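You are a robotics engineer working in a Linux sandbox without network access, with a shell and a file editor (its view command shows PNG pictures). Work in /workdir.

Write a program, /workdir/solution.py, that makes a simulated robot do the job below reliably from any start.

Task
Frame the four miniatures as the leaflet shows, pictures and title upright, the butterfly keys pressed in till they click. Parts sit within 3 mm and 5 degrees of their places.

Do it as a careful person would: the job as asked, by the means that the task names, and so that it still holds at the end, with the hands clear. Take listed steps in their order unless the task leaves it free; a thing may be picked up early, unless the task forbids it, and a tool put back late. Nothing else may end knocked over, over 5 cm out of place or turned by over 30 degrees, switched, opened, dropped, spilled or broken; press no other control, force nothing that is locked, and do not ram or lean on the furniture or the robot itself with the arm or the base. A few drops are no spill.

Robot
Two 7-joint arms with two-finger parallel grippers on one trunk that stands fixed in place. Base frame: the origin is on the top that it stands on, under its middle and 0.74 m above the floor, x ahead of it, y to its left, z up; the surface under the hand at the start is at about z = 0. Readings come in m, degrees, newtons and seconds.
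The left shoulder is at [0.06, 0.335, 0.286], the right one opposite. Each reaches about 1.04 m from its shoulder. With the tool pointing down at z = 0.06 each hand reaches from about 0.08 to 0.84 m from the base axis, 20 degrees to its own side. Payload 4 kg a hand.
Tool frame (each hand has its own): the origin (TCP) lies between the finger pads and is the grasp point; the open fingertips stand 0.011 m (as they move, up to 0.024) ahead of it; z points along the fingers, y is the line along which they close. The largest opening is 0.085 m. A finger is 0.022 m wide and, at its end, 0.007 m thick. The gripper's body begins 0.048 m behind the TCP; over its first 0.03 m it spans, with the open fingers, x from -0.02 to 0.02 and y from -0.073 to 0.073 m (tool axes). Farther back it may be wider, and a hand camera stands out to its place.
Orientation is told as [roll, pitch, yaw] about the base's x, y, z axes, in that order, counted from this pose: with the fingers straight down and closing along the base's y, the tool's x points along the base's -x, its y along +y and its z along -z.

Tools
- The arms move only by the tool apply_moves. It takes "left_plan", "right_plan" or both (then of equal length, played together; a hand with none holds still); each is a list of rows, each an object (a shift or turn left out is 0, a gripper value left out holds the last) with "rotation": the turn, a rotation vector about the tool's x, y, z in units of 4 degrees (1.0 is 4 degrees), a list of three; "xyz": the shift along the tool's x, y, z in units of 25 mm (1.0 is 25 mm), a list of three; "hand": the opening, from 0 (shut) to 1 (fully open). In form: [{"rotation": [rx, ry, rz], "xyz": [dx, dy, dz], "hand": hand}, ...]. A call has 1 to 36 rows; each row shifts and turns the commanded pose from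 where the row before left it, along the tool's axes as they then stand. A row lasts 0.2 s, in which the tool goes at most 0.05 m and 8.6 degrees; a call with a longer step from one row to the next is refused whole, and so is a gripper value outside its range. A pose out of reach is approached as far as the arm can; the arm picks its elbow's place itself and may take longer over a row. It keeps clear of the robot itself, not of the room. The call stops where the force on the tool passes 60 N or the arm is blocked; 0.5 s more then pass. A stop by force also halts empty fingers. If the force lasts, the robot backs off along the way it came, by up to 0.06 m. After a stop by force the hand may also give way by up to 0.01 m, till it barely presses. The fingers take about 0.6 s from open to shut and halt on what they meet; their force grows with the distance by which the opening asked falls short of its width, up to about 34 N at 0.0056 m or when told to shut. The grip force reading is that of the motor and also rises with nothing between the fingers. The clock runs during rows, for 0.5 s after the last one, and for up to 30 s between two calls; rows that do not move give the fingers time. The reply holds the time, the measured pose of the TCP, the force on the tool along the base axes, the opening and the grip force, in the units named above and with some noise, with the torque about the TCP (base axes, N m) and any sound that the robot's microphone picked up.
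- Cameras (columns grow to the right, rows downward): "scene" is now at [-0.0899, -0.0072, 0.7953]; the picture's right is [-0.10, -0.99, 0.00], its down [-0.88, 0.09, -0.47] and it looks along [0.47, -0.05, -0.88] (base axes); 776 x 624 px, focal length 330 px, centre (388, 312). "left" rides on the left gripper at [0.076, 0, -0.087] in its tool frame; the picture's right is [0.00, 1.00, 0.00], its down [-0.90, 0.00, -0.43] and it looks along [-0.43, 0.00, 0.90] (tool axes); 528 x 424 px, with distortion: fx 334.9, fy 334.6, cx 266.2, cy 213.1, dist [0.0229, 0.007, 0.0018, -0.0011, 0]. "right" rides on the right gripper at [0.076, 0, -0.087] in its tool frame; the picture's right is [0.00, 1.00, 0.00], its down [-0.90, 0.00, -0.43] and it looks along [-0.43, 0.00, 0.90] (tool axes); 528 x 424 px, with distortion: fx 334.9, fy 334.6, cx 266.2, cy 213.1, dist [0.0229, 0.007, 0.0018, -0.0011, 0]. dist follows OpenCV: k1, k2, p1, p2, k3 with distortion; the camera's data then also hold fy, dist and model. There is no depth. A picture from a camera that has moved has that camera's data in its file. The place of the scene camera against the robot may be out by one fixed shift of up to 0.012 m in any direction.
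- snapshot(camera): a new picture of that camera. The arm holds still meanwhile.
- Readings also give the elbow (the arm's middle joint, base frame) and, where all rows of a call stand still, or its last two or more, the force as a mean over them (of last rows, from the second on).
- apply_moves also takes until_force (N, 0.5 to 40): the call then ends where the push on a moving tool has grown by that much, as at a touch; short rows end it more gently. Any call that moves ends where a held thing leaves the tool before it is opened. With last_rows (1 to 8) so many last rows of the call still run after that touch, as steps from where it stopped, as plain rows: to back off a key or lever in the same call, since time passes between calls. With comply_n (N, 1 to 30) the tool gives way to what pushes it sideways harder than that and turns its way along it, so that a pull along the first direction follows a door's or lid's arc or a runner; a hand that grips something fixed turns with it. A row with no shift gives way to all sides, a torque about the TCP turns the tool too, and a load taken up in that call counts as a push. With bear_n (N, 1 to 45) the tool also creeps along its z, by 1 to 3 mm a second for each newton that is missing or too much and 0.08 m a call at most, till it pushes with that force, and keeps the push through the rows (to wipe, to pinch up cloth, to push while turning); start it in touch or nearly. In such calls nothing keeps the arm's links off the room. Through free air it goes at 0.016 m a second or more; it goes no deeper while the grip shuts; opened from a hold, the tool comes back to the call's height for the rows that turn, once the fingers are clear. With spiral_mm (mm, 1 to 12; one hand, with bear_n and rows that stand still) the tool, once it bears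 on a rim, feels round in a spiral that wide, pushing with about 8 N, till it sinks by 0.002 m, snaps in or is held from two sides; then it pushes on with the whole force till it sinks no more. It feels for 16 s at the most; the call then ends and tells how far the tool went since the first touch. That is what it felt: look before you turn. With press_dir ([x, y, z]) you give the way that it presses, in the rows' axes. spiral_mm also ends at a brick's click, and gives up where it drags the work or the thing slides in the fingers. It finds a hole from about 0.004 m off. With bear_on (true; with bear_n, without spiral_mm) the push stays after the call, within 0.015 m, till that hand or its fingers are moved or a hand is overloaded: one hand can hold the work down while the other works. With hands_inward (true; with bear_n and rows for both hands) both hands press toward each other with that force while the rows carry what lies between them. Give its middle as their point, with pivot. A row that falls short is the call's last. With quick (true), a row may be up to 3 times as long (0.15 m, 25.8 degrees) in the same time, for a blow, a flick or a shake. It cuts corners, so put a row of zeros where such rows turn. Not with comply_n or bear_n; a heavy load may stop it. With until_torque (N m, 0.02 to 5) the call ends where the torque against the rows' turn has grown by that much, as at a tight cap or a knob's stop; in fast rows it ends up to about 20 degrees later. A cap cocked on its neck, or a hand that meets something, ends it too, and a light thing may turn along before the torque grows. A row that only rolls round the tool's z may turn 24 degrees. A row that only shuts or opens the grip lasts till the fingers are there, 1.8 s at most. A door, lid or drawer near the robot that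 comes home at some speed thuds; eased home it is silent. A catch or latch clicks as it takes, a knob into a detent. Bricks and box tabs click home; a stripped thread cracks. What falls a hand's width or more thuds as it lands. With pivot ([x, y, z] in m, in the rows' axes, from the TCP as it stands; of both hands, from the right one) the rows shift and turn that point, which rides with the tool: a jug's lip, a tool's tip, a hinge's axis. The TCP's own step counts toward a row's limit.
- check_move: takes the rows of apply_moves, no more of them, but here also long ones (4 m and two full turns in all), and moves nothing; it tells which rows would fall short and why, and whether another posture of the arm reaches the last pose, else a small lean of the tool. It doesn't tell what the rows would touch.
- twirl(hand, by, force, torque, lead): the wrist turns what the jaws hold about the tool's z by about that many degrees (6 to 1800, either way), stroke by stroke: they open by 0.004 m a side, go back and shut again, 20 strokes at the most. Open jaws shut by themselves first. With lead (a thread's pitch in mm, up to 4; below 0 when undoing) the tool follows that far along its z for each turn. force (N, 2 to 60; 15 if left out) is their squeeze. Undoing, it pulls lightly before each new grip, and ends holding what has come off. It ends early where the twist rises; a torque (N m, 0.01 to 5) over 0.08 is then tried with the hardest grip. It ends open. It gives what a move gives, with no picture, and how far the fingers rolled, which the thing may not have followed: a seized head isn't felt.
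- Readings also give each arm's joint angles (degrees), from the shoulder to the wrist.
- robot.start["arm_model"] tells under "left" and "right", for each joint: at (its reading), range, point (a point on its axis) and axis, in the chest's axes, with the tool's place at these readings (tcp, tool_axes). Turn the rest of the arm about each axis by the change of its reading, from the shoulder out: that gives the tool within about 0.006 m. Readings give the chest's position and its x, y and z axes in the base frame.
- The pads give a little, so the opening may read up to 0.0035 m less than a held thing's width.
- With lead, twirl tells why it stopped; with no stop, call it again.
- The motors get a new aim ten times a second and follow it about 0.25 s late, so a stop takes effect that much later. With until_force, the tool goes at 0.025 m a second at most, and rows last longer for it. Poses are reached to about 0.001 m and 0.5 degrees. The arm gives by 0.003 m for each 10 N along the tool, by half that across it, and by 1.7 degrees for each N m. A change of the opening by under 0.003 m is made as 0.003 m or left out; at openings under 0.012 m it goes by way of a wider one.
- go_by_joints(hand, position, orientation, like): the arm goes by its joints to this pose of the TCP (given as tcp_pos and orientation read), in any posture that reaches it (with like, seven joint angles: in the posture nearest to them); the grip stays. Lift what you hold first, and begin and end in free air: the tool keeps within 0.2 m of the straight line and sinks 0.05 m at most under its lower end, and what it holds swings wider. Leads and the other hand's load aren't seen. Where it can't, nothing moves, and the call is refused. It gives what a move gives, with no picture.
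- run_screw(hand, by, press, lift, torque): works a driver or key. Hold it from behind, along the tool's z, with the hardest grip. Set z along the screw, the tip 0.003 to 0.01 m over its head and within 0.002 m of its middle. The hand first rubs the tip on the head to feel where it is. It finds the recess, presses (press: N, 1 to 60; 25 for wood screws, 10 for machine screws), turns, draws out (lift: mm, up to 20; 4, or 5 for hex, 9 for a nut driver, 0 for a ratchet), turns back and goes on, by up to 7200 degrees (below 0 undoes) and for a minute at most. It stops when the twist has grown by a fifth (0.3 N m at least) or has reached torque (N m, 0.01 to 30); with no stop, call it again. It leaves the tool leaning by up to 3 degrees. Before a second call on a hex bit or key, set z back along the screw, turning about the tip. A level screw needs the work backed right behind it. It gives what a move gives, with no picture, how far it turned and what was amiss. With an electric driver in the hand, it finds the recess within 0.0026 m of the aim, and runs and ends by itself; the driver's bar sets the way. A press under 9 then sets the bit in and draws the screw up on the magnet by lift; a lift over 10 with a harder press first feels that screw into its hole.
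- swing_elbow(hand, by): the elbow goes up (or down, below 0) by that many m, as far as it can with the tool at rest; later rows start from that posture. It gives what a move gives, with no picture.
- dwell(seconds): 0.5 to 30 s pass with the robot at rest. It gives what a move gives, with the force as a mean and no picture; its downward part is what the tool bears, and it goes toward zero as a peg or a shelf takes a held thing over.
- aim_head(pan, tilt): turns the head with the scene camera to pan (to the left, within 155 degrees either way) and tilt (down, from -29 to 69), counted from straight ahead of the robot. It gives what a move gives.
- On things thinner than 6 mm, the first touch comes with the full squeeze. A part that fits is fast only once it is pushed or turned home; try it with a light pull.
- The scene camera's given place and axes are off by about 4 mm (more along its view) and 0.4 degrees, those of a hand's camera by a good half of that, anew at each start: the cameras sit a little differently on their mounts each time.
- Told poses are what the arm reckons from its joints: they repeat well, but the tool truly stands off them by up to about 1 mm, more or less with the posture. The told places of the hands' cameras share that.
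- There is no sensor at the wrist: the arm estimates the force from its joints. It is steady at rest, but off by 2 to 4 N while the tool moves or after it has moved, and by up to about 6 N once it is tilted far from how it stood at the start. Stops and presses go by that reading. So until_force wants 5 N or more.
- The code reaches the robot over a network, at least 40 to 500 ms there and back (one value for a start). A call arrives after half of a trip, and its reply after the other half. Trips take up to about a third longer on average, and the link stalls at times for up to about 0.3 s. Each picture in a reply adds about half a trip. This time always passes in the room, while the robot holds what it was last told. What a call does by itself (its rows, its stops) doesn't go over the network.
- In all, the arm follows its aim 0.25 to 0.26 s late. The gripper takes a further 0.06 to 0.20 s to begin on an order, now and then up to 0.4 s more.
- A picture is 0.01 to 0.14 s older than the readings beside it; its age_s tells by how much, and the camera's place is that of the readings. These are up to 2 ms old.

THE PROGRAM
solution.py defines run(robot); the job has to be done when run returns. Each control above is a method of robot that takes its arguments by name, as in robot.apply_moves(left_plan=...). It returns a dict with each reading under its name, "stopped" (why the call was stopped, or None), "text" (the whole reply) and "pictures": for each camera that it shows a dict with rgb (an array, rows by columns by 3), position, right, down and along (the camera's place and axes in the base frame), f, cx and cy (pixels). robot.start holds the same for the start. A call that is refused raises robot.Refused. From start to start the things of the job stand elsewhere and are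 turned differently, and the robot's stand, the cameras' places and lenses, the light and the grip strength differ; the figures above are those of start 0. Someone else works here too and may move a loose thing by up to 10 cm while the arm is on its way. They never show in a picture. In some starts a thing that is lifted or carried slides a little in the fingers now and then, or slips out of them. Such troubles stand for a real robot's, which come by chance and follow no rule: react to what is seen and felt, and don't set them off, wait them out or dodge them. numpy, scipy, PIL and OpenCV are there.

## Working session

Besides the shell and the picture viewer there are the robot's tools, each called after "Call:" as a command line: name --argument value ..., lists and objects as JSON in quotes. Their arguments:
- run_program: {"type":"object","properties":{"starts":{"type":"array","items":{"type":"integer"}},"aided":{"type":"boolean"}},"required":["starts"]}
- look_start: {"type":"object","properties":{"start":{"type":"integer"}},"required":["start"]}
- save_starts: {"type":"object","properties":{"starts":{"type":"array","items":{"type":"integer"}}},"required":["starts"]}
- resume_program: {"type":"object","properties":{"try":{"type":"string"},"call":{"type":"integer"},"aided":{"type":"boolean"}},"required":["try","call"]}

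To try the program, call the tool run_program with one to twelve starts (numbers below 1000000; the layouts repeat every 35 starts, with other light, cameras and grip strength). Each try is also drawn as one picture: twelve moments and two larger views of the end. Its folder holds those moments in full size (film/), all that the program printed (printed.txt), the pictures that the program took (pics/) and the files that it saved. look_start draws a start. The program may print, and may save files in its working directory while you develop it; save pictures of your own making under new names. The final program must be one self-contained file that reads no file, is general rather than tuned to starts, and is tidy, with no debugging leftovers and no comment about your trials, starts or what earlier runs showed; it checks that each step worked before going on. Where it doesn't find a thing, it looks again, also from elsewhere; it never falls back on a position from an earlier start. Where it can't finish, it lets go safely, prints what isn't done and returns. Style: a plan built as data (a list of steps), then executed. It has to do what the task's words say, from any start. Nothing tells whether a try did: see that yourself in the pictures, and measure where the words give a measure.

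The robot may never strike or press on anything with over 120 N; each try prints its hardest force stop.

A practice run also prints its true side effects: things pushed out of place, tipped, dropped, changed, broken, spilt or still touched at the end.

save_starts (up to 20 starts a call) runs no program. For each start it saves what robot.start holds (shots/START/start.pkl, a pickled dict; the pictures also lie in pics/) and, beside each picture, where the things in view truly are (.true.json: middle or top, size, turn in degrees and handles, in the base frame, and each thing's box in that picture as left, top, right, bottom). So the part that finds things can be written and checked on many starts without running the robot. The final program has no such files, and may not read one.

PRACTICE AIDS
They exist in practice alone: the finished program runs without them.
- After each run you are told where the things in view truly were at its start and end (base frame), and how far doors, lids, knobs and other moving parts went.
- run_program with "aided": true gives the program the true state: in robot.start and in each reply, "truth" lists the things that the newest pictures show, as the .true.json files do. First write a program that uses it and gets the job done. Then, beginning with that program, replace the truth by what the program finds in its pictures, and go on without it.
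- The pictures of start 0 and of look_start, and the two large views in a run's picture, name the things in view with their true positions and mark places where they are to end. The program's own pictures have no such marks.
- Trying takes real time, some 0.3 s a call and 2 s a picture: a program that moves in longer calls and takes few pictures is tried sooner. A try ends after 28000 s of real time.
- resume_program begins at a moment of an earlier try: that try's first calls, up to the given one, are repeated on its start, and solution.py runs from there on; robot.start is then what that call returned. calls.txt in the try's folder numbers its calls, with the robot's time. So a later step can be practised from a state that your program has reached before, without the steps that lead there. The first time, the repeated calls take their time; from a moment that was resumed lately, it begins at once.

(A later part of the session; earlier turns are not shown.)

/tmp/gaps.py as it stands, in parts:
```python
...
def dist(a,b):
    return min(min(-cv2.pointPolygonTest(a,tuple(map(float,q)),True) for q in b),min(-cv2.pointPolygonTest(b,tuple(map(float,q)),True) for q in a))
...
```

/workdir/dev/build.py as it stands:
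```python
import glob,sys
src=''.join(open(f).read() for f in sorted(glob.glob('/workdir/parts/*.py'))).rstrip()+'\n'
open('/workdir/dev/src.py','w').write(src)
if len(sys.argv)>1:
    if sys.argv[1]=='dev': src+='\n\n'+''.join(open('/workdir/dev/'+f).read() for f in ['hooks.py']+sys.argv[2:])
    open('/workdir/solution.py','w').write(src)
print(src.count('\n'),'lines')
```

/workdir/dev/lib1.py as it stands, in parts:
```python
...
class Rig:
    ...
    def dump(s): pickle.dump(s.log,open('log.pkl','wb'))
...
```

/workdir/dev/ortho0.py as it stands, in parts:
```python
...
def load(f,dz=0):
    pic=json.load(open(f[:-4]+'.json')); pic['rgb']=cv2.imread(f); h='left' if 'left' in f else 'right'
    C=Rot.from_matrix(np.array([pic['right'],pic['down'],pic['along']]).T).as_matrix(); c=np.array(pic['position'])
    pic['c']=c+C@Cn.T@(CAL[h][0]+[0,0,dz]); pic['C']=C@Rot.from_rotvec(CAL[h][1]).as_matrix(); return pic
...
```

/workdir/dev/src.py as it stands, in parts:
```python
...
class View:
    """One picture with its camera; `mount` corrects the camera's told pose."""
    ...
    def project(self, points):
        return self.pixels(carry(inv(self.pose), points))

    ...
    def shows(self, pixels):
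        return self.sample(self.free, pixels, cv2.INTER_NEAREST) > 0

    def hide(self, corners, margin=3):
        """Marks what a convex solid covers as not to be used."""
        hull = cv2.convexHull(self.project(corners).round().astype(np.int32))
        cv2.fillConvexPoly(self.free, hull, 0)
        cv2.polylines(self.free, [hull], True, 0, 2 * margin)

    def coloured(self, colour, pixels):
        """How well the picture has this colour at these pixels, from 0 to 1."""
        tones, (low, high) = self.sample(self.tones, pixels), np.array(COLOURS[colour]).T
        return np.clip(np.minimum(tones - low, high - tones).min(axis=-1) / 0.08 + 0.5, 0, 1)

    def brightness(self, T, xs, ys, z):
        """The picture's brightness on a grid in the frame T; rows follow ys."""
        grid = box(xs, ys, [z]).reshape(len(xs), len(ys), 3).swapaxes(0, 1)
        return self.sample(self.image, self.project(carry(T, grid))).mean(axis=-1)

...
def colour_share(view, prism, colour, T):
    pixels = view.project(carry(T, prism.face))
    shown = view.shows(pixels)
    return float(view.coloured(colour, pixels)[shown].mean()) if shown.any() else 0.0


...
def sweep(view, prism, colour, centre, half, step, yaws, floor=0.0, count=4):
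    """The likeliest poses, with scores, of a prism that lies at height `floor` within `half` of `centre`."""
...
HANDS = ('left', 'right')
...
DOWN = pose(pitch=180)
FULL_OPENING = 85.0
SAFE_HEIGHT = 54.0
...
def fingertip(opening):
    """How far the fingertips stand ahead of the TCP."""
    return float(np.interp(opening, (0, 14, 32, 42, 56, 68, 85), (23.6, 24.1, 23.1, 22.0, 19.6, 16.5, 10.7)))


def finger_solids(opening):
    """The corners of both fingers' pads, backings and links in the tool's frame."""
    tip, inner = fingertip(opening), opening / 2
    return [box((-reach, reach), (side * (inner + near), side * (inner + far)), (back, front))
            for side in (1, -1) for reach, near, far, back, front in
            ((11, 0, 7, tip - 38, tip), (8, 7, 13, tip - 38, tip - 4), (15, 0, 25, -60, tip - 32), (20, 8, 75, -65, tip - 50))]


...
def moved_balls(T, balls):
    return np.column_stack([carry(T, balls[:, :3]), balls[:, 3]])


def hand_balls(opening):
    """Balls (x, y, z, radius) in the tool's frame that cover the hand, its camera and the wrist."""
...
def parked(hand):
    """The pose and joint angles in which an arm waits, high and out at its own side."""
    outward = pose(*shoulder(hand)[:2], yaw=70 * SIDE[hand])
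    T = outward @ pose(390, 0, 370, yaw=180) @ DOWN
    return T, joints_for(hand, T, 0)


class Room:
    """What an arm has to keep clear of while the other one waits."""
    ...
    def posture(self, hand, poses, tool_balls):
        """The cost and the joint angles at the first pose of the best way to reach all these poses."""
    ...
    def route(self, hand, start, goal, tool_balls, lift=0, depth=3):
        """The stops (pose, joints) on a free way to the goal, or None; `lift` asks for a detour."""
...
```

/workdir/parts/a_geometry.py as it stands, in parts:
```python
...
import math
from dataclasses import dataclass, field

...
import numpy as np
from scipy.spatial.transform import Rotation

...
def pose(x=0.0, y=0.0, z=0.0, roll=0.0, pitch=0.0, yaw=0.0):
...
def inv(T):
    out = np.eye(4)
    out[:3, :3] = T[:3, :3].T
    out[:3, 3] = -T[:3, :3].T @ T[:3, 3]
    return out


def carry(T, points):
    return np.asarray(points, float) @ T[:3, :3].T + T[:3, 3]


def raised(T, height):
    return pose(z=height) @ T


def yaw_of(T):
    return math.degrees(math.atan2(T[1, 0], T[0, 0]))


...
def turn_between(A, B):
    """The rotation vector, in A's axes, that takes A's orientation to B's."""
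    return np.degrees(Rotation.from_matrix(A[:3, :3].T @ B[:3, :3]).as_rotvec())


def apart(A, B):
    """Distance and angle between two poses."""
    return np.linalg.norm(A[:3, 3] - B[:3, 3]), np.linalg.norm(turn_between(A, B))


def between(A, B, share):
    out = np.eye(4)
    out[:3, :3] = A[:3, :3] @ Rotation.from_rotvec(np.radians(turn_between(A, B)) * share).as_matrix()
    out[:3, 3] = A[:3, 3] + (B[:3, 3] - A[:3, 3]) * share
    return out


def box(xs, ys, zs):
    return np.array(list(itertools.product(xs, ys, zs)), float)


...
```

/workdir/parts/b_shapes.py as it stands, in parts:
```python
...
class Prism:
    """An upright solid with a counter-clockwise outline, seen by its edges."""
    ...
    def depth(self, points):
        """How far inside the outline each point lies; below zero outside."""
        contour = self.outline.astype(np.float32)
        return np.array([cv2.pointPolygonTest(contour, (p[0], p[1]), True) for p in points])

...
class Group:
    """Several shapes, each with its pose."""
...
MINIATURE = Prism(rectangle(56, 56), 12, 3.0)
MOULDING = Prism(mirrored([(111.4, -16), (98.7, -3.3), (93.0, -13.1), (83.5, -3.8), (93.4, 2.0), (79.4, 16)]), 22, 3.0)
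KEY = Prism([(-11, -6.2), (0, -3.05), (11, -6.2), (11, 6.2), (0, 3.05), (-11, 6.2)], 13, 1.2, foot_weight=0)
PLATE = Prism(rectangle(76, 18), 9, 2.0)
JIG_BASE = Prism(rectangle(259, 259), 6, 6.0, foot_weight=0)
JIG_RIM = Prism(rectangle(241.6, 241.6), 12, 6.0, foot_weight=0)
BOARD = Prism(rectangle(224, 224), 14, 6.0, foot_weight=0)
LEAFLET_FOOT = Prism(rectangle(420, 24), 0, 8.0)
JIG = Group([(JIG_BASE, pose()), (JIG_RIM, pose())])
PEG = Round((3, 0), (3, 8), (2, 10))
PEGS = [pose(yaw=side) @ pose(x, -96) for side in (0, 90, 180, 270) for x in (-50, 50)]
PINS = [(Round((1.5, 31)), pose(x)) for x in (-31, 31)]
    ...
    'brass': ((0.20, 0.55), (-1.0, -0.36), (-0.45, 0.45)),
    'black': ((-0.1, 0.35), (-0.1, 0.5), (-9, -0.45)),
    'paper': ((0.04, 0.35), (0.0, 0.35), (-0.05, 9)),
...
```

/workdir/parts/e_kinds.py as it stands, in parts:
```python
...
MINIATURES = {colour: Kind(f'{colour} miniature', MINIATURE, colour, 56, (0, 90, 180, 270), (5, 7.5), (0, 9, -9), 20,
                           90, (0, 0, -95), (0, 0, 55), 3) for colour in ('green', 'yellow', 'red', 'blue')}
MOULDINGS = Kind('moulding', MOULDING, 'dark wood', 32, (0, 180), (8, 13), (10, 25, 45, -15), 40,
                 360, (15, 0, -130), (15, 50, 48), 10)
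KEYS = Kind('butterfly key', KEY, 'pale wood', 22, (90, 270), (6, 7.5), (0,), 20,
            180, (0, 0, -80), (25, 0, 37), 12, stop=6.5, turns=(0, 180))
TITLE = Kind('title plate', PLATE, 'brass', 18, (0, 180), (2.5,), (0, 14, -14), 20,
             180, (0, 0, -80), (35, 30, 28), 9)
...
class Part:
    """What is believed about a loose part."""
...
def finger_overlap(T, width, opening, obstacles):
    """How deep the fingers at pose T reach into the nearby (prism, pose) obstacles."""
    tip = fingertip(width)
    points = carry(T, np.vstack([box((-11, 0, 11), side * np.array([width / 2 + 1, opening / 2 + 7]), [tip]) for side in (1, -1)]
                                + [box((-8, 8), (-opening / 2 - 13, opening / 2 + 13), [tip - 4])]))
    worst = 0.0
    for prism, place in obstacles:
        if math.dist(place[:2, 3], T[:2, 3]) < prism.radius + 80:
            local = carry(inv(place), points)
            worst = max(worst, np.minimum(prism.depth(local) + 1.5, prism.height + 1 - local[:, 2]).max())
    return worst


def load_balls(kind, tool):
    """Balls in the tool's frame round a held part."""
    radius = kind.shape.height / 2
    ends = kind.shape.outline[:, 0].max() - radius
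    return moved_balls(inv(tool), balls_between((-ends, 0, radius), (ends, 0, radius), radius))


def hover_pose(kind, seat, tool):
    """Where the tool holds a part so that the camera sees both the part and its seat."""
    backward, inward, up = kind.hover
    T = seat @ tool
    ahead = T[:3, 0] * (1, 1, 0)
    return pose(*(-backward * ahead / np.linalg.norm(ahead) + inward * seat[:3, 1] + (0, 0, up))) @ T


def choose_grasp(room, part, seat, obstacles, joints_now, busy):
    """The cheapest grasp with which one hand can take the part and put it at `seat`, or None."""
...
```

```bash
cd /workdir; cat > parts/f_motion.py <<'E'
# ---------------------------------------------------------------- moving

class Trouble(Exception):
    """A step went wrong; it may be tried again."""


class Arms:
    """The robot's controls in mm and poses.  One hand works while the other is parked."""

    def __init__(self, robot):
        self.robot, self.reading = robot, robot.start
        self.mount = {hand: np.eye(4) for hand in HANDS}
        self.room = None
        self.hand = None    # the one at work
        self.load = None    # (kind, the tool's pose in the part's frame) of what it holds

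    @property
    def tool(self):
        position, angles = self.reading[f'{self.hand}_tcp_pos'], self.reading[f'{self.hand}_orientation']
        return pose(*(1000 * np.array(position)), *angles) @ DOWN

    @property
    def opening(self):
        return 1000 * self.reading[f'{self.hand}_grip_width']

    @property
    def joints(self):
        return {hand: np.array(self.reading[f'{hand}_joint angles']) for hand in HANDS}

    @property
    def balls(self):
        return np.vstack([hand_balls(self.opening)] + ([load_balls(*self.load)] if self.load else []))

    def look(self):
        view = View(self.robot.snapshot(camera=self.hand)['pictures'][self.hand], self.mount[self.hand])
        for corners in finger_solids(self.opening):
            view.hide(carry(self.tool, corners))
        return view

    def note(self, reply):
        """Takes in a reply; tells whether the call was stopped."""
        self.reading = reply
        if self.load and self.opening < self.load[0].width - 5:
            kind, self.load = self.load[0], None
            raise Trouble(f'the {kind.name} slipped out of the fingers')
        return bool(reply['stopped'])

    def play(self, rows, **options):
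        return self.note(self.robot.apply_moves(**{f'{self.hand}_plan': rows}, **options))

    def move(self, *poses, stride=30.0, opening=None, **options):
        """Goes straight through these poses; tells whether it was stopped on the way."""
        rows, now = [], self.tool
        for goal in poses:
            distance, angle = apart(now, goal)
            for left in range(max(1, math.ceil(distance / stride), math.ceil(angle / 6)), 0, -1):
                then = between(now, goal, 1 / left)
                rows.append({'xyz': ((inv(now) @ then)[:3, 3] / 25).tolist(),
                             'rotation': (turn_between(now, then) / 4).tolist()})
                now = then
        if opening is not None:
            rows[0]['hand'] = min(1.0, opening / FULL_OPENING)
        return any(self.play(rows[i:i + 36], **options) for i in range(0, len(rows), 36))

    def feel(self, *poses, force=8.0):
        """Goes slowly through these poses; tells whether it met something."""
        return self.move(*poses, stride=3.0, until_force=force)

    def set_fingers(self, opening):
        self.play([{'hand': float(np.clip(opening / FULL_OPENING, 0, 1))}, {'xyz': [0, 0, 0]}])

    def rise(self, height=SAFE_HEIGHT + 6):
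        """Lifts the hand straight up till it and its load are this far above the bench."""
        missing = height - (moved_balls(self.tool, self.balls) @ (0, 0, 1, -1)).min()
        if missing > 3:
            self.move(raised(self.tool, min(missing, 12)), raised(self.tool, missing), stride=15)

    def travel(self, goal, joints=None):
        """Takes the working hand through free air to a pose."""
        if joints is None:
            joints = self.room.posture(self.hand, [goal], self.balls)[1]
        if joints is None:
            raise Trouble('a pose is out of reach')
        self.rise()
        for lift in (0, 30, 120, 240):
            stops = self.room.route(self.hand, (self.tool, self.joints[self.hand]), (goal, joints), self.balls, lift)
            try:
                for T, like in stops or ():
                    orientation = Rotation.from_matrix((T @ DOWN)[:3, :3]).as_euler('xyz', degrees=True)
                    if self.note(self.robot.go_by_joints(hand=self.hand, position=(T[:3, 3] / 1000).tolist(),
                                                         orientation=orientation.tolist(), like=like.tolist())):
                        raise Trouble('the arm was stopped on its way')
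            except self.robot.Refused:
                continue
            if stops:
                return
        raise Trouble('there is no free way for the arm')

    def park(self):
        if self.hand:
            self.travel(*parked(self.hand))
        self.hand = None

    def use(self, hand):
        if hand != self.hand:
            self.park()
            self.hand = hand


E
cat > parts/g_job.py <<'E'
# ---------------------------------------------------------------- telling parts apart

def upright(view, kind, T):
    """The pose turned so that its y points to the top of the picture or title."""
    if kind.shape is MINIATURE:
        def sky(T):
            across = np.arange(-24, 25, 2.0)
            return view.brightness(T, across, np.arange(12, 25, 2.0), 12).mean() - view.brightness(T, across, np.arange(-24, -11, 2.0), 12).mean()
        return max((T @ pose(yaw=turn) for turn in (0, 90, 180, 270)), key=sky)
    if kind is TITLE:
        def word_gap(T):
            return view.brightness(T, np.arange(-7.6, -6, 0.4), np.arange(-2, 2.1, 0.5), 9).mean()
        return max((T, T @ pose(yaw=180)), key=word_gap)
    return T


def has_pins(view, T):
    tints = [view.coloured('gold', view.project(carry(T @ place, box((-1, 0, 1), (-1, 0, 1), (27, 31))))) for _, place in PINS]
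    return bool(np.mean(tints) > 0.25)


def spot(view, kind, centre, half, floor=0.0):
    """The parts of this kind that a near picture shows lying at height `floor` round `centre`."""
    step, turn = max(1.0, kind.shape.radius / 50), min(10, round(300 / kind.shape.radius))
    found = []
    for score, T in sweep(view, kind.shape, kind.colour, centre, (half, half), step, range(0, kind.period, turn), floor, 3):
        if score > 0.45:
            sighting = refine(view, kind.shape, T)
            if sighting.support > 0.5 and colour_share(view, kind.shape, kind.colour, sighting.pose) > 0.4:
                found.append(sighting)
    return found


# ---------------------------------------------------------------- the job

@dataclass(eq=False)
class Place:
    """One part's place in the finished frame."""
    name: str
    kind: Kind
    seat: np.ndarray    # in the board's frame
    pinned: bool = False


class Job:
    def __init__(self, robot):
        self.robot, self.arms = robot, Arms(robot)
        self.board = {}     # its pose as each hand's camera measures it
        self.loose = []
        self.filled = []
        self.scene = None

    # ---- finding things

    def scene_view(self):
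        """A new scene picture, shifted so that the frame shows where the hands have found it."""
        view = View(self.robot.snapshot(camera='scene')['pictures']['scene'])
        if self.board:
            known = raised(next(iter(self.board.values())), -BOARD.height)
            score, T = sweep(view, BOARD, 'black', known[:2, 3], (30, 30), 2, [yaw_of(known)], count=1)[0]
            if not self.filled and score > 1:
                self.scene_shift = pose(*(known[:2, 3] - refine(view, BOARD, T, spread=0).pose[:2, 3]))
            view.pose = self.scene_shift @ view.pose
        return view

    def find_frame(self):
        """Finds the frame and the leaflet roughly, and parks the arms."""
        self.scene_shift = pose()
        view = self.scene_view()
        score, board = sweep(view, BOARD, 'black', (350, 0), (150, 400), 4, range(-135, -45, 5), count=1)[0]
        if score < 1.0:
            raise Trouble('the frame back is not to be seen')
        board = raised(refine(view, BOARD, board, spread=0).pose, BOARD.height)
        leaflet = self.find_leaflet(view, board)
        for hand in HANDS:
            self.arms.room, self.arms.hand = Room(board, leaflet, self.arms.joints), hand
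            self.arms.park()
        self.arms.room = Room(board, leaflet)

    @staticmethod
    def find_leaflet(view, board):
        return sweep(view, LEAFLET_FOOT, 'paper', board[:2, 3] + (240, 0), (90, 150), 3, range(-110, -69, 2), count=1)[0][1]

    def calibrate(self, hand):
        """Finds how the hand's camera really sits, and the board's pose, from two opposite views of the pegs."""
        arms, rough = self.arms, self.arms.room.board
        arms.use(hand)
        centres, seen = np.array([carry(T, (0, 0, 5)) for T in PEGS]), []
        pairs = [[rough @ pose(yaw=yaw + turn) @ pose(-25, 0, 175, pitch=tilt) @ DOWN for turn in (0, 180)]
                 for tilt in (0, 10) for yaw in (0, 90, 180, 270)]

        def effort(pair):
            (first, a), (second, b) = (arms.room.posture(hand, [T], arms.balls) for T in pair)
            return math.inf if a is None or b is None else first + second + (abs(a - arms.joints[hand]).max() + abs(a - b).max()) / 100

        for T in min(pairs, key=effort):
            arms.travel(T)
            view = arms.look()
            guess = sweep(view, BOARD, 'black', rough[:2, 3], (40, 40), 2, yaw_of(rough) + np.arange(-4, 5, 2), count=1)[0][1]
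            pegs = refine(view, Group((PEG, T) for T in PEGS), raised(guess, BOARD.height), (5, 5, 6, 1, 1, 3), 3)
            if pegs.support < 0.55:
                raise Trouble('the pegs are not to be seen')
            pixels = view.project(carry(pegs.pose, centres))
            seen.append((view, pixels, view.shows(pixels)))

        def misses(x):
            board = rough @ pose(x[6], x[7], yaw=x[8])
            return np.concatenate([(view.pixels(carry(inv(view.told @ pose(*x[:6])) @ board, centres)) - pixels)[shown].ravel() / 0.25
                                   for view, pixels, shown in seen] + [x / (4, 4, 5, 0.3, 0.3, 0.3, 30, 30, 5)])

        x = least_squares(misses, np.zeros(9)).x
        arms.mount[hand], self.board[hand] = pose(*x[:6]), rough @ pose(x[6], x[7], yaw=x[8])
        arms.room = Room(self.board[hand], arms.room.leaflet)

    def survey(self):
        """Lists the loose parts that the scene camera sees with both arms out of the way."""
        self.arms.park()
        view, board = self.scene_view(), self.arms.room.board
        leaflet = self.find_leaflet(view, board)
        self.arms.room = Room(board, leaflet)
        view.hide(carry(raised(board, -BOARD.height), JIG_BASE.corners), 1)
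        view.hide(carry(leaflet, [(x, y, z) for x in (-210, 210) for y, z in ((-12, 0), (130, 265))]), 1)
        self.loose = []
        for kind, step, turn, least in ([(MOULDINGS, 3, 4, 0.68)] + [(kind, 3, 10, 0.82) for kind in MINIATURES.values()]
                                        + [(TITLE, 2, 8, 0.7), (KEYS, 2, 30, 0.9)]):
            count = sum(place.kind is kind and place not in self.filled for place in PLACES)
            for score, T in sweep(view, kind.shape, kind.colour, (370, board[1, 3]), (340, 500), step,
                                  range(0, kind.period, turn), count=count) if count else ():
                if score > least:
                    self.loose.append(Part(kind, refine(view, kind.shape, T, (4, 4, 0.05, 0.02, 0.02, 15), 0).pose))
                    view.hide(carry(T, kind.shape.corners), 1)

    def inspect(self, kind, centre, half=125):
        """Renews, from a hand's picture, the list of loose parts of this kind; returns those that show well."""
        view, jig = self.arms.look(), raised(self.arms.room.board, -BOARD.height)
        found = [s for s in spot(view, kind, centre, half) if JIG_BASE.depth([carry(inv(jig), s.pose[:3, 3])])[0] < 0]
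        self.loose = [part for part in self.loose if part.kind is not kind
                      or all(math.dist(part.pose[:2, 3], s.pose[:2, 3]) > 25 for s in found)]
        clear = []
        for sighting in found:
            self.loose.append(Part(kind, sighting.pose))
            if sighting.seen > 0.75:
                clear.append(self.loose[-1])
                clear[-1].pose = upright(view, kind, sighting.pose)
                clear[-1].pinned = kind is MOULDINGS and has_pins(view, sighting.pose)
        return clear

    def obstacles(self, but=None):
        board = self.arms.room.board
        jig = raised(board, -BOARD.height)
        return ([(JIG_BASE, jig), (JIG_RIM, jig), (BOARD, jig)]
                + [(place.kind.shape, board @ place.seat) for place in self.filled]
                + [(part.kind.shape, part.pose) for part in self.loose if part is not but])

    # ---- taking a part

    def grasp_for(self, part, seat):
        return choose_grasp(self.arms.room, part, seat, self.obstacles(part), self.arms.joints, self.arms.hand)

    def candidates(self, place):
        return [part for part in self.loose if part.kind is place.kind and part.pinned in (None, place.pinned)]

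    def select(self, place):
        """The loose part that suits this place best, with an eye on the places still to fill."""
        if not self.candidates(place):
            self.survey()
        parts = self.candidates(place)
        if not parts:
            raise Trouble(f'no {place.kind.name} is to be seen')
        parts = [part for part in parts if part.pinned] or parts
        if len(parts) == 1:
            return parts[0]
        places = [place] + [p for p in PLACES if p is not place and p not in self.filled and (p.kind, p.pinned) == (place.kind, place.pinned)]
        grasps = [[self.grasp_for(part, self.arms.room.board @ p.seat) for part in parts] for p in places[:len(parts)]]
        return parts[linear_sum_assignment([[grasp.cost if grasp else 60 for grasp in row] for row in grasps])[1][0]]

    def approach(self, place):
        """Brings a hand over a part for this place and looks at it; returns the part and the grasp."""
        arms, part, clear = self.arms, None, []
        for _ in range(12):
            part = part or self.select(place)
            grasp = self.grasp_for(part, arms.room.board @ place.seat)
            if not grasp:
                raise Trouble(f'the {part.kind.name} is out of reach')
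            look = part.pose @ grasp.tool @ pose(*part.kind.look)
            if part in clear and grasp.hand == arms.hand:
                distance, angle = apart(arms.tool, look)
                if distance < 30 and angle < 25 and abs(grasp.joints - arms.joints[arms.hand]).max() < 60:
                    return part, grasp
            arms.use(grasp.hand)
            if arms.opening < FULL_OPENING - 5:
                arms.set_fingers(FULL_OPENING)
            arms.travel(look, grasp.joints)
            self.loose.remove(part)
            expected, clear = part.pose[:2, 3], self.inspect(part.kind, part.pose[:2, 3])
            near = [p for p in self.candidates(place) if math.dist(p.pose[:2, 3], expected) < 130]
            part = min(near, key=lambda p: math.dist(p.pose[:2, 3], expected), default=None)
        raise Trouble(f'no {place.kind.name} could be made out from near')

    def pick(self, part, grasp):
        arms, kind, grip = self.arms, part.kind, part.pose @ grasp.tool
        arms.move(raised(grip, kind.shape.height + 18), opening=grasp.opening)
        if arms.feel(raised(grip, kind.shape.height + 8), grip) and arms.tool[2, 3] - grip[2, 3] > 2:
            raise Trouble(f'the fingers met something over the {kind.name}')
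        arms.set_fingers(kind.width - 8)
        if not -4.5 < arms.opening - kind.width < 2:
            raise Trouble(f'the fingers did not close on the {kind.name}')
        error = inv(grasp.tool) @ inv(part.pose) @ arms.tool
        arms.load = (kind, grasp.tool @ pose(error[0, 3], 0, error[2, 3], pitch=turn_between(pose(), error)[1]))
        self.loose.remove(part)
        arms.rise()

    # ---- putting it in

    def landmarks(self, place):
        """What is measured to find a place, as a shape in the board's frame."""
        if place.kind is KEYS:
            return Group((MOULDING_TOP, p.seat) for p in self.filled
                         if p.kind is MOULDINGS and math.dist(p.seat[:2, 3], place.seat[:2, 3]) < 110)
        if place.kind is TITLE:
            return Group([(MOULDING_TOP, BOTTOM.seat)] + [(pin, BOTTOM.seat @ T) for pin, T in PINS])
        sides = [p.seat for p in self.filled if p.kind is MOULDINGS]
        return Group((PEG, T) for T in PEGS if all(math.dist(T[:2, 3], side[:2, 3]) > 55 for side in sides))

    def find_seat(self, view, place):
        marks = Group([(self.landmarks(place), inv(place.seat))])
        return refine(view, marks, self.board[self.arms.hand] @ place.seat, (3, 3, 0.7, 0.15, 0.15, 1))

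    def measure(self, place):
        """Measures the held part and its seat in one picture; returns the seat."""
        arms, (kind, held) = self.arms, self.arms.load
        view = arms.look()
        part = refine(view, kind.shape, arms.tool @ inv(held), (2, 2, 0.5, 0.4, 0.4, 1.5))
        if part.support < 0.45:
            raise Trouble(f'the {kind.name} is not square in the fingers')
        arms.load = (kind, inv(part.pose) @ arms.tool)
        view.hide(carry(part.pose, kind.shape.corners))
        seat = self.find_seat(view, place)
        if seat.support < 0.4:
            raise Trouble(f'the place of the {place.name} cannot be made out')
        return seat.pose

    def insert(self, place, seat):
        """Lowers the held part into its seat; returns how high it stays above where it should be."""
        arms, (kind, held) = self.arms, self.arms.load
        aside = pose(y=-2.5) if kind is MOULDINGS else pose()
        arms.move(raised(seat @ aside @ held, min(kind.hover[2], kind.entry + 20)))
        arms.feel(raised(seat @ aside @ held, kind.entry + 4))
        arms.feel(raised(seat @ held, kind.entry + 2.5))
        arms.feel(raised(seat @ held, kind.entry + 1), raised(seat @ held, kind.stop - 2 * (not kind.stop)))
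        return carry(inv(seat) @ arms.tool @ inv(held), (0, 0, 0))[2] - kind.stop

    def let_go(self):
        arms = self.arms
        kind, arms.load = arms.load[0], None
        arms.set_fingers(kind.width + 5)
        arms.move(raised(arms.tool, 12), raised(arms.tool, 35), stride=12)

    def fit(self, place):
        """Takes a part to its place in the frame."""
        arms, kind = self.arms, place.kind
        part, grasp = self.approach(place)
        self.pick(part, grasp)
        turn = pose(yaw=grasp.turn)
        seat = self.board[arms.hand] @ place.seat @ turn
        hover = hover_pose(kind, seat, grasp.tool)
        arms.travel(hover, arms.room.posture(arms.hand, [hover, seat @ grasp.tool], hand_balls(grasp.opening))[1])
        seat = self.measure(place) @ turn
        height = self.insert(place, seat)
        print(place.name, 'height', round(height, 2))
        if height > 1.6:
            arms.play([{'xyz': [0, 0, 0]}] * 3, bear_n=15, spiral_mm=4, press_dir=(-arms.tool[2, :3]).tolist())
        elif kind is not KEYS:
            arms.feel(raised(arms.tool, -10), force=20)
        self.let_go()
        self.filled.append(place)
        self.seat = seat
        arms.move(seat @ grasp.tool @ pose(*kind.look), opening=FULL_OPENING)
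        view = arms.look()
        seat = self.find_seat(view, place).pose @ turn
        found = refine(view, kind.shape, raised(seat, kind.stop), (3, 3, 3, 2, 2, 5))
        print(place.name, 'off', np.round((inv(seat) @ found.pose)[:3, 3], 2), round(found.support, 2))

    def press(self, place):
        arms = self.arms
        top = raised(self.seat, KEY.height)
        T = top @ pose(yaw=yaw_of(inv(top) @ arms.tool @ DOWN)) @ DOWN @ pose(z=-fingertip(0))
        arms.move(raised(T, 20), opening=0)
        arms.set_fingers(0)
        for force in (6, 12, 20, 30, 40):
            arms.feel(raised(T, -12), force=force)
            print('press', force, round(arms.tool[2, 3] - T[2, 3], 2))
        arms.rise()
        arms.look()


BOTTOM = Place('pinned moulding', MOULDINGS, pose(0, -96), pinned=True)
PICTURES = [Place(MINIATURES[colour].name, MINIATURES[colour], pose(x, y))
            for colour, x, y in (('green', -36, 36), ('yellow', 36, 36), ('red', -36, -36), ('blue', 36, -36))]
SIDES = [Place(f'{name} moulding', MOULDINGS, pose(yaw=turn) @ BOTTOM.seat)
         for name, turn in (('right', 90), ('top', 180), ('left', 270))]
CORNERS = [Place(f'{name} key', KEYS, pose(yaw=turn) @ pose(96.4, 96.4, 10, yaw=-45))
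           for name, turn in (('top right', 0), ('top left', 90), ('bottom left', 180), ('bottom right', 270))]
NAMEPLATE = Place('title plate', TITLE, raised(BOTTOM.seat, MOULDING.height))
PLACES = PICTURES + [BOTTOM] + SIDES + CORNERS + [NAMEPLATE]

PLAN = ([(Job.find_frame,), (Job.calibrate, 'left'), (Job.survey,), (Job.calibrate, 'right')]
        + [(Job.fit, place) for place in PICTURES + [BOTTOM] + SIDES]
        + [(action, place) for place in CORNERS for action in (Job.fit, Job.press)]
        + [(Job.fit, NAMEPLATE)])


def run(robot):
    job = Job(robot)
    try:
        for action, *arguments in PLAN:
            action(job, *arguments)
    except Trouble as trouble:
        print('not done:', trouble)
    job.arms.park()
E
python3 - <<'E'
s=open('/workdir/parts/a_geometry.py').read()
s=s.replace("from dataclasses import dataclass, field","from dataclasses import dataclass").replace("from scipy.spatial.transform","from scipy.optimize import least_squares, linear_sum_assignment\nfrom scipy.spatial.transform")
open('/workdir/parts/a_geometry.py','w').write(s)
s=open('/workdir/parts/b_shapes.py').read()
s=s.replace("KEY = Prism(","MOULDING_TOP = Prism(MOULDING.outline, 22, 1.5, foot_weight=0)\nKEY = Prism(").replace("JIG = Group([(JIG_BASE, pose()), (JIG_RIM, pose())])\n","")
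s=s.replace("    'black':","    'gold': ((0.0, 0.7), (-9, -0.3), (-0.6, 9)),\n    'black':")
open('/workdir/parts/b_shapes.py','w').write(s)
s=open('/workdir/parts/e_kinds.py').read()
s=s.replace("prism.height + 1 - local[:, 2]","prism.height + 1 - local[:, 2]")
open('/workdir/parts/e_kinds.py','w').write(s)
E
cat > dev/hooks.py <<'E'
# ======== development hooks (not part of the final program)
import pickle as _pickle, time as _time, traceback as _tb, builtins as _bi
_LOG=[]; _TXT=[]
def _vec(T): return np.round(np.r_[T[:3,3],Rotation.from_matrix(T[:3,:3]).as_euler('xyz',degrees=True)],2).tolist()
def _log(*a): _TXT.append(' '.join(str(x) for x in a))
def print(*a): _log('>>',*a); _bi.print(*a)
class _Rec:
    def __init__(s,robot): s._r=robot; s.start=robot.start; s.Refused=robot.Refused; s.n=0; s.keep('start',{},robot.start)
    def keep(s,name,kw,r):
        r=dict(r); r['pictures']={k:{a:b for a,b in p.items() if a!='rgb'} for k,p in (r.get('pictures') or {}).items()}; _LOG.append((s.n,name,kw,r))
    def __getattr__(s,name):
        def call(**kw):
            s.n+=1; t=_time.time()
            try: r=getattr(s._r,name)(**kw)
            except s._r.Refused as e:
                _LOG.append((s.n,name,kw,str(e))); _log(s.n,name,'REFUSED',e); raise
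            s.keep(name,kw,r)
            h=kw.get('hand') or ('left' if 'left_plan' in kw else 'right')
            if 'time_s' in r and name!='snapshot':
                extra={k:v for k,v in r.items() if not k.startswith(('left','right','chest','head','time','text','pictures','truth','stopped'))}
                opt={k:v for k,v in kw.items() if k in('until_force','bear_n','spiral_mm')}
                _log(s.n,name[:5],h[0],opt or '','t',r['time_s'],np.round(np.array(r[h+'_tcp_pos'])*1000,1).tolist(),r[h+'_orientation'],'F',r[h+'_wrist_force'],'w',round(r[h+'_grip_width']*1000,1),r[h+'_finger_force'],np.round(r[h+'_joint angles']).astype(int).tolist(),r['stopped'] or '',extra or '')
            else: _log(s.n,name,kw.get('camera',''))
            return r
        return call
_refine=refine
_NAMES={id(v):k for k,v in list(globals().items()) if isinstance(v,Prism)}
_SEEN=[]
def refine(view,shape,guess,*a,**k):
    s=_refine(view,shape,guess,*a,**k); _SEEN.append((len(_LOG)-1,view,shape,guess,s))
    _log('     fit',_NAMES.get(id(shape),'group'),_vec(s.pose),'d',_vec(inv(guess)@s.pose),'sup %.2f seen %.2f'%(s.support,s.seen)); return s
_run=run
def run(robot):
    t=_time.time(); rec=_Rec(robot)
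    try: _run(rec)
    except Exception: print('CRASH',_tb.format_exc())
    finally:
        last=[r for _,_,_,r in _LOG if isinstance(r,dict) and 'time_s' in r][-1]
        _bi.print('calls',rec.n,'sim',last['time_s'],'real',round(_time.time()-t))
        open('log.txt','w').write('\n'.join(_TXT)+'\n'); _pickle.dump(_LOG,open('log.pkl','wb'))
E
python3 dev/build.py dev; python3 -c "import solution"
```

```text
1143 lines
```

Call:
run_program --starts '[0]' --aided true

```text
start 0: the program ran to its end; ended at 354 s after 165 calls; force stops 0; side effects: none; picture: runs/007_start0/film.png
truly, at the start (base frame, m): green miniature painting middle [0.5, 0.204, 0.006], turned 154.0 degrees; yellow miniature painting middle [0.542, -0.34, 0.006], turned -61.0 degrees; red miniature painting middle [0.27, -0.239, 0.006], turned -54.0 degrees; blue miniature painting middle [0.451, 0.112, 0.006], turned -3.0 degrees; pinned moulding middle [0.285, -0.487, 0.016], turned -1.0 degrees; moulding middle [0.298, 0.22, 0.011], turned -19.0 degrees; moulding middle [0.435, -0.419, 0.011], turned -3.0 degrees; moulding middle [0.243, 0.35, 0.011], turned 165.0 degrees; title plate middle [0.431, -0.284, 0.005], turned 77.0 degrees; butterfly key middle [0.158, -0.1, 0.007], turned 141.0 degrees; butterfly key middle [0.516, 0.008, 0.007], turned -53.0 degrees; butterfly key middle [0.091, 0.067, 0.007], turned 67.0 degrees; butterfly key middle [0.234, 0.103, 0.007], turned 133.0 degrees; leaflet middle [0.672, -0.054, 0.133], turned -90.0 degrees; frame back middle [0.345, -0.07, 0.015], turned -90.0 degrees; shut pencil case middle [0.365, 0.485, 0.017], turned -82.0 degrees
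truly, at the end (base frame, m): green miniature painting middle [0.38, -0.034, 0.021], turned -90.0 degrees; yellow miniature painting middle [0.38, -0.106, 0.021], turned -90.0 degrees; red miniature painting middle [0.308, -0.035, 0.021], turned -90.0 degrees; blue miniature painting middle [0.308, -0.107, 0.021], turned -90.0 degrees; pinned moulding middle [0.248, -0.071, 0.031], turned -90.0 degrees; moulding middle [0.344, -0.166, 0.026], turned 0.0 degrees; moulding middle [0.441, -0.07, 0.026], turned 90.0 degrees; moulding middle [0.344, 0.026, 0.026], turned -180.0 degrees; title plate middle [0.431, -0.284, 0.005], turned 77.0 degrees; butterfly key middle [0.158, -0.1, 0.007], turned 141.0 degrees; butterfly key middle [0.091, 0.067, 0.007], turned 67.0 degrees; butterfly key middle [0.234, 0.103, 0.007], turned 133.0 degrees; frame back middle [0.344, -0.07, 0.015], turned -90.0 degrees; leaflet middle [0.672, -0.054, 0.133], turned -90.0 degrees; shut pencil case middle [0.365, 0.485, 0.017], turned -82.0 degrees
en miniature height 1.13
green miniature off [-0.19 -0.37  1.76] 0.96
yellow miniature height 0.99
yellow miniature off [-0.76  0.07  1.4 ] 0.95
red miniature height -0.14
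red miniature off [-0.21  0.38 -0.35] 0.92
blue miniature height 0.38
blue miniature off [-0.17  0.2  -0.04] 0.95
pinned moulding height 0.17
pinned moulding off [0.59 0.03 3.52] 0.84
right moulding height 0.2
right moulding off [ 0.54 -0.11  0.88] 0.83
top moulding height 0.49
top moulding off [0.67 0.17 0.08] 0.93
left moulding height 0.9
CRASH Traceback (most recent call last):
  File "solution.py", line 1138, in run
    try: _run(rec)
         ~~~~^^^^^
  File "solution.py", line 1098, in run
    action(job, *arguments)
    ~~~~~~^^^^^^^^^^^^^^^^^
  File "solution.py", line 1061, in fit
    seat = self.find_seat(view, place).pose @ turn
           ~~~~~~~~~~~~~~^^^^^^^^^^^^^
  File "solution.py", line 1008, in find_seat
    return refine(view, marks, self.board[self.arms.hand] @ place.seat, (3, 3, 0.7, 0.15, 0.15, 1))
  File "solution.py", line 1133, in refine
    s=_refine(view,shape,guess,*a,**k); _SEEN.append((len(_LOG)-1,view,shape,guess,s))
  File "solution.py", line 314, in refine
    fits = [fit_edges(view, shape, guess, np.array(sigma, float), np.array([x, y, 0, 0, 0, 0.0])) for x, y in starts]
            ~~~~~~~~~^^^^^^^^^^^^^^^^^^^^^^^^^^^^^^^^^^^^^^^^^^^^^^^^^^^^^^^^^^^^^^^^^^^^^^^^^^^^
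  File "solution.py", line 289, in fit_edges
    points, normal, found, weight, strength, seen = view.trace(shape, start @ pose(*x), reach)
                                                    ~~~~~~~~~~^^^^^^^^^^^^^^^^^^^^^^^^^^^^^^^^
  File "solution.py", line 253, in trace
    points, along, weight = shape.edges(inv(T)[:3, 3])
                            ~~~~~~~~~~~^^^^^^^^^^^^^^^
  File "solution.py", line 139, in edges
    found = [(T, *shape.edges(carry(inv(T), eye))) for shape, T in self.members]
                  ~~~~~~~~~~~^^^^^^^^^^^^^^^^^^^^
  File "solution.py", line 140, in edges
    return (np.vstack([carry(T, points) for T, points, _, _ in found]),
            ~~~~~~~~~^^^^^^^^^^^^^^^^^^^^^^^^^^^^^^^^^^^^^^^^^^^^^^^^^
    return _nx.concatenate(arrs, 0, dtype=dtype, casting=casting)
           ~~~~~~~~~~~~~~~^^^^^^^^^^^^^^^^^^^^^^^^^^^^^^^^^^^^^^^
ValueError: need at least one array to concatenate

calls 165 sim 353.8 real 392
```

```bash
cd /workdir; sed -n '1,200p' runs/007_start0/log.txt | cut -c1-190 | awk 'NR>=22 && NR<=62'; echo ...; grep -n "blue miniature off" runs/007_start0/log.txt
```

```text
     fit MINIATURE [270.99, -236.27, -0.0, 0.0, 0.0, 34.53] d [0.76, 1.35, -0.0, 0.0, 0.0, 4.53] sup 0.92 seen 0.94
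     fit MINIATURE [449.62, 111.65, 0.0, -0.0, -0.0, 85.84] d [1.73, -1.34, 0.0, -0.0, -0.0, 5.84] sup 0.89 seen 1.00
     fit PLATE [424.92, -279.27, -0.0, -0.0, 0.0, 76.44] d [0.0, 3.13, -0.0, -0.0, 0.0, -3.56] sup 0.91 seen 1.00
     fit KEY [235.89, 101.49, -0.0, 0.0, 0.0, 0.06] d [-0.11, -0.7, -0.0, 0.0, 0.0, 0.06] sup 0.98 seen 1.00
     fit KEY [93.91, 66.11, 0.0, 0.0, 0.0, 112.17] d [-0.02, 0.11, 0.0, 0.0, 0.0, -7.83] sup 0.98 seen 1.00
     fit KEY [161.02, -99.49, -0.0, -0.0, 0.0, 5.39] d [-0.98, 0.33, -0.0, -0.0, 0.0, 5.39] sup 0.96 seen 1.00
     fit KEY [515.45, 7.72, -0.0, 0.0, 0.0, -6.52] d [-0.55, -0.47, -0.0, 0.0, 0.0, -6.52] sup 0.99 seen 1.00
12 go_by r  t 49.2 [445.7, -448.7, 287.7] [4.5, -1.0, 143.3] F [-2.0, 0.1, -0.6] w 85.1 0.1 [-16, 16, -2, 91, 4, 75, -24]  
13 go_by r  t 52.0 [369.2, -70.1, 189.1] [0.1, 0.1, -179.8] F [-2.1, 1.6, -0.5] w 85.1 0.0 [10, 26, -41, 104, 20, 58, -60]  
14 snapshot right
     fit group [346.75, -66.4, 19.62, -0.28, 0.29, -90.35] d [0.58, 2.43, 5.62, -0.28, 0.29, -0.4] sup 0.88 seen 1.00
15 go_by r  t 62.2 [319.5, -69.5, 189.0] [0.2, 0.0, -0.2] F [-0.2, -0.4, 0.1] w 85.1 0.0 [7, 24, -51, 110, 22, 56, 112]  
16 snapshot right
     fit group [341.32, -70.1, 19.01, -0.04, 0.14, -90.36] d [0.28, -1.01, 5.01, -0.04, 0.14, -0.41] sup 0.88 seen 1.00
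17 go_by r  t 67.1 [497.3, 199.9, 119.3] [0.1, 0.1, -21.9] F [-1.0, -0.5, -0.5] w 85.1 0.0 [45, 65, -23, 34, 21, 83, 101]  
18 snapshot right
     fit MINIATURE [499.35, 205.63, 0.01, -0.0, -0.0, 63.68] d [-0.19, -0.26, 0.01, -0.0, -0.0, -0.32] sup 0.91 seen 1.00
19 go_by r  t 73.7 [499.9, 205.7, 119.4] [-0.2, -0.1, -116.3] F [-1.0, 2.0, -2.8] w 85.1 0.0 [46, 66, -20, 31, 18, 84, 8]  
20 snapshot right
     fit MINIATURE [499.99, 205.25, 0.0, 0.0, 0.0, 63.31] d [-0.5, 0.16, 0.0, 0.0, 0.0, -0.69] sup 0.86 seen 1.00
21 apply r  t 76.0 [499.8, 205.0, 54.5] [0.3, -0.2, -116.8] F [-0.5, -0.5, -1.4] w 69.2 0.0 [46, 69, -19, 37, 19, 76, 6]  
22 apply r {'until_force': 8.0} t 78.9 [499.7, 205.6, 24.2] [0.1, 0.3, -116.8] F [-0.3, 0.9, -1.2] w 69.2 0.0 [45, 71, -21, 39, 21, 72, 5]  
23 apply r  t 81.0 [499.8, 205.6, 24.9] [0.1, 0.4, -116.8] F [0.0, 0.4, -0.6] w 55.9 33.2 [45, 71, -21, 39, 21, 72, 5]  
24 apply r  t 82.8 [499.6, 206.1, 84.6] [0.1, 0.4, -116.7] F [-0.3, 0.4, -0.2] w 55.9 33.7 [45, 67, -21, 36, 20, 79, 6]  
25 go_by r  t 89.0 [380.3, -32.2, 93.0] [0.1, -0.1, -0.3] F [-3.5, 0.7, -2.5] w 55.9 32.7 [20, 38, -34, 105, 29, 46, 111]  
26 snapshot right
     fit MINIATURE [380.91, -31.6, 67.44, -0.52, -0.12, -90.51] d [-0.56, 0.16, -0.66, -1.02, -0.22, -0.21] sup 0.86 seen 0.74
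     fit group [380.62, -32.35, 13.72, -0.01, -0.01, -90.41] d [-0.06, 0.46, -0.28, -0.01, -0.01, -0.07] sup 0.92 seen 0.34
27 apply r  t 90.6 [379.9, -32.9, 62.5] [0.0, -0.6, -0.3] F [-1.7, -0.6, -2.1] w 55.9 33.1 [22, 41, -31, 107, 32, 41, 108]  
28 apply r {'until_force': 8.0} t 92.6 [379.6, -33.5, 46.4] [0.0, -0.5, -0.2] F [-0.2, 0.4, -1.2] w 55.9 33.7 [23, 42, -30, 107, 33, 39, 107]  
29 apply r {'until_force': 8.0} t 93.6 [380.1, -32.5, 44.7] [0.5, -0.6, -0.3] F [-0.2, 0.4, -1.6] w 55.9 33.0 [23, 43, -30, 108, 34, 38, 106]  
30 apply r {'until_force': 8.0} t 95.0 [380.0, -33.4, 40.4] [0.4, -0.5, 0.2] F [0.8, -0.6, 5.1] w 55.9 33.7 [23, 43, -30, 108, 34, 38, 107]  
>> green miniature height 1.13
31 apply r {'until_force': 20} t 96.9 [380.1, -32.9, 39.0] [0.1, -0.9, 0.2] F [-0.4, 0.7, -0.1] w 55.9 33.4 [24, 43, -29, 108, 35, 38, 106] stopped in row 4 (right hand): the force on the to
32 apply r  t 98.3 [378.9, -33.1, 38.8] [0.1, -0.4, 0.2] F [0.0, 0.0, -2.1] w 60.7 0.0 [23, 43, -30, 108, 34, 38, 106]  
33 apply r  t 99.7 [379.8, -33.6, 74.0] [0.1, -0.5, 0.2] F [-0.6, 1.1, -1.5] w 60.7 0.1 [21, 40, -33, 106, 31, 43, 109]  
34 apply r  t 100.9 [379.7, -31.4, 133.6] [-0.1, -0.2, -0.7] F [0.3, 1.1, -2.1] w 84.9 0.1 [18, 35, -37, 102, 26, 52, 112]  
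35 snapshot right
     fit group [380.09, -32.09, 14.18, -0.08, 0.02, -90.36] d [-0.31, -0.08, 0.18, -0.08, 0.02, -0.02] sup 0.87 seen 0.66
     fit MINIATURE [379.72, -31.9, 15.94, -2.17, -0.46, -90.06] d [-0.19, -0.37, 1.76, -2.09, -0.48, 0.29] sup 0.96 seen 1.00
>> green miniature off [-0.19 -0.37  1.76] 0.96
...
137:>> blue miniature off [-0.17  0.2  -0.04] 0.95
```

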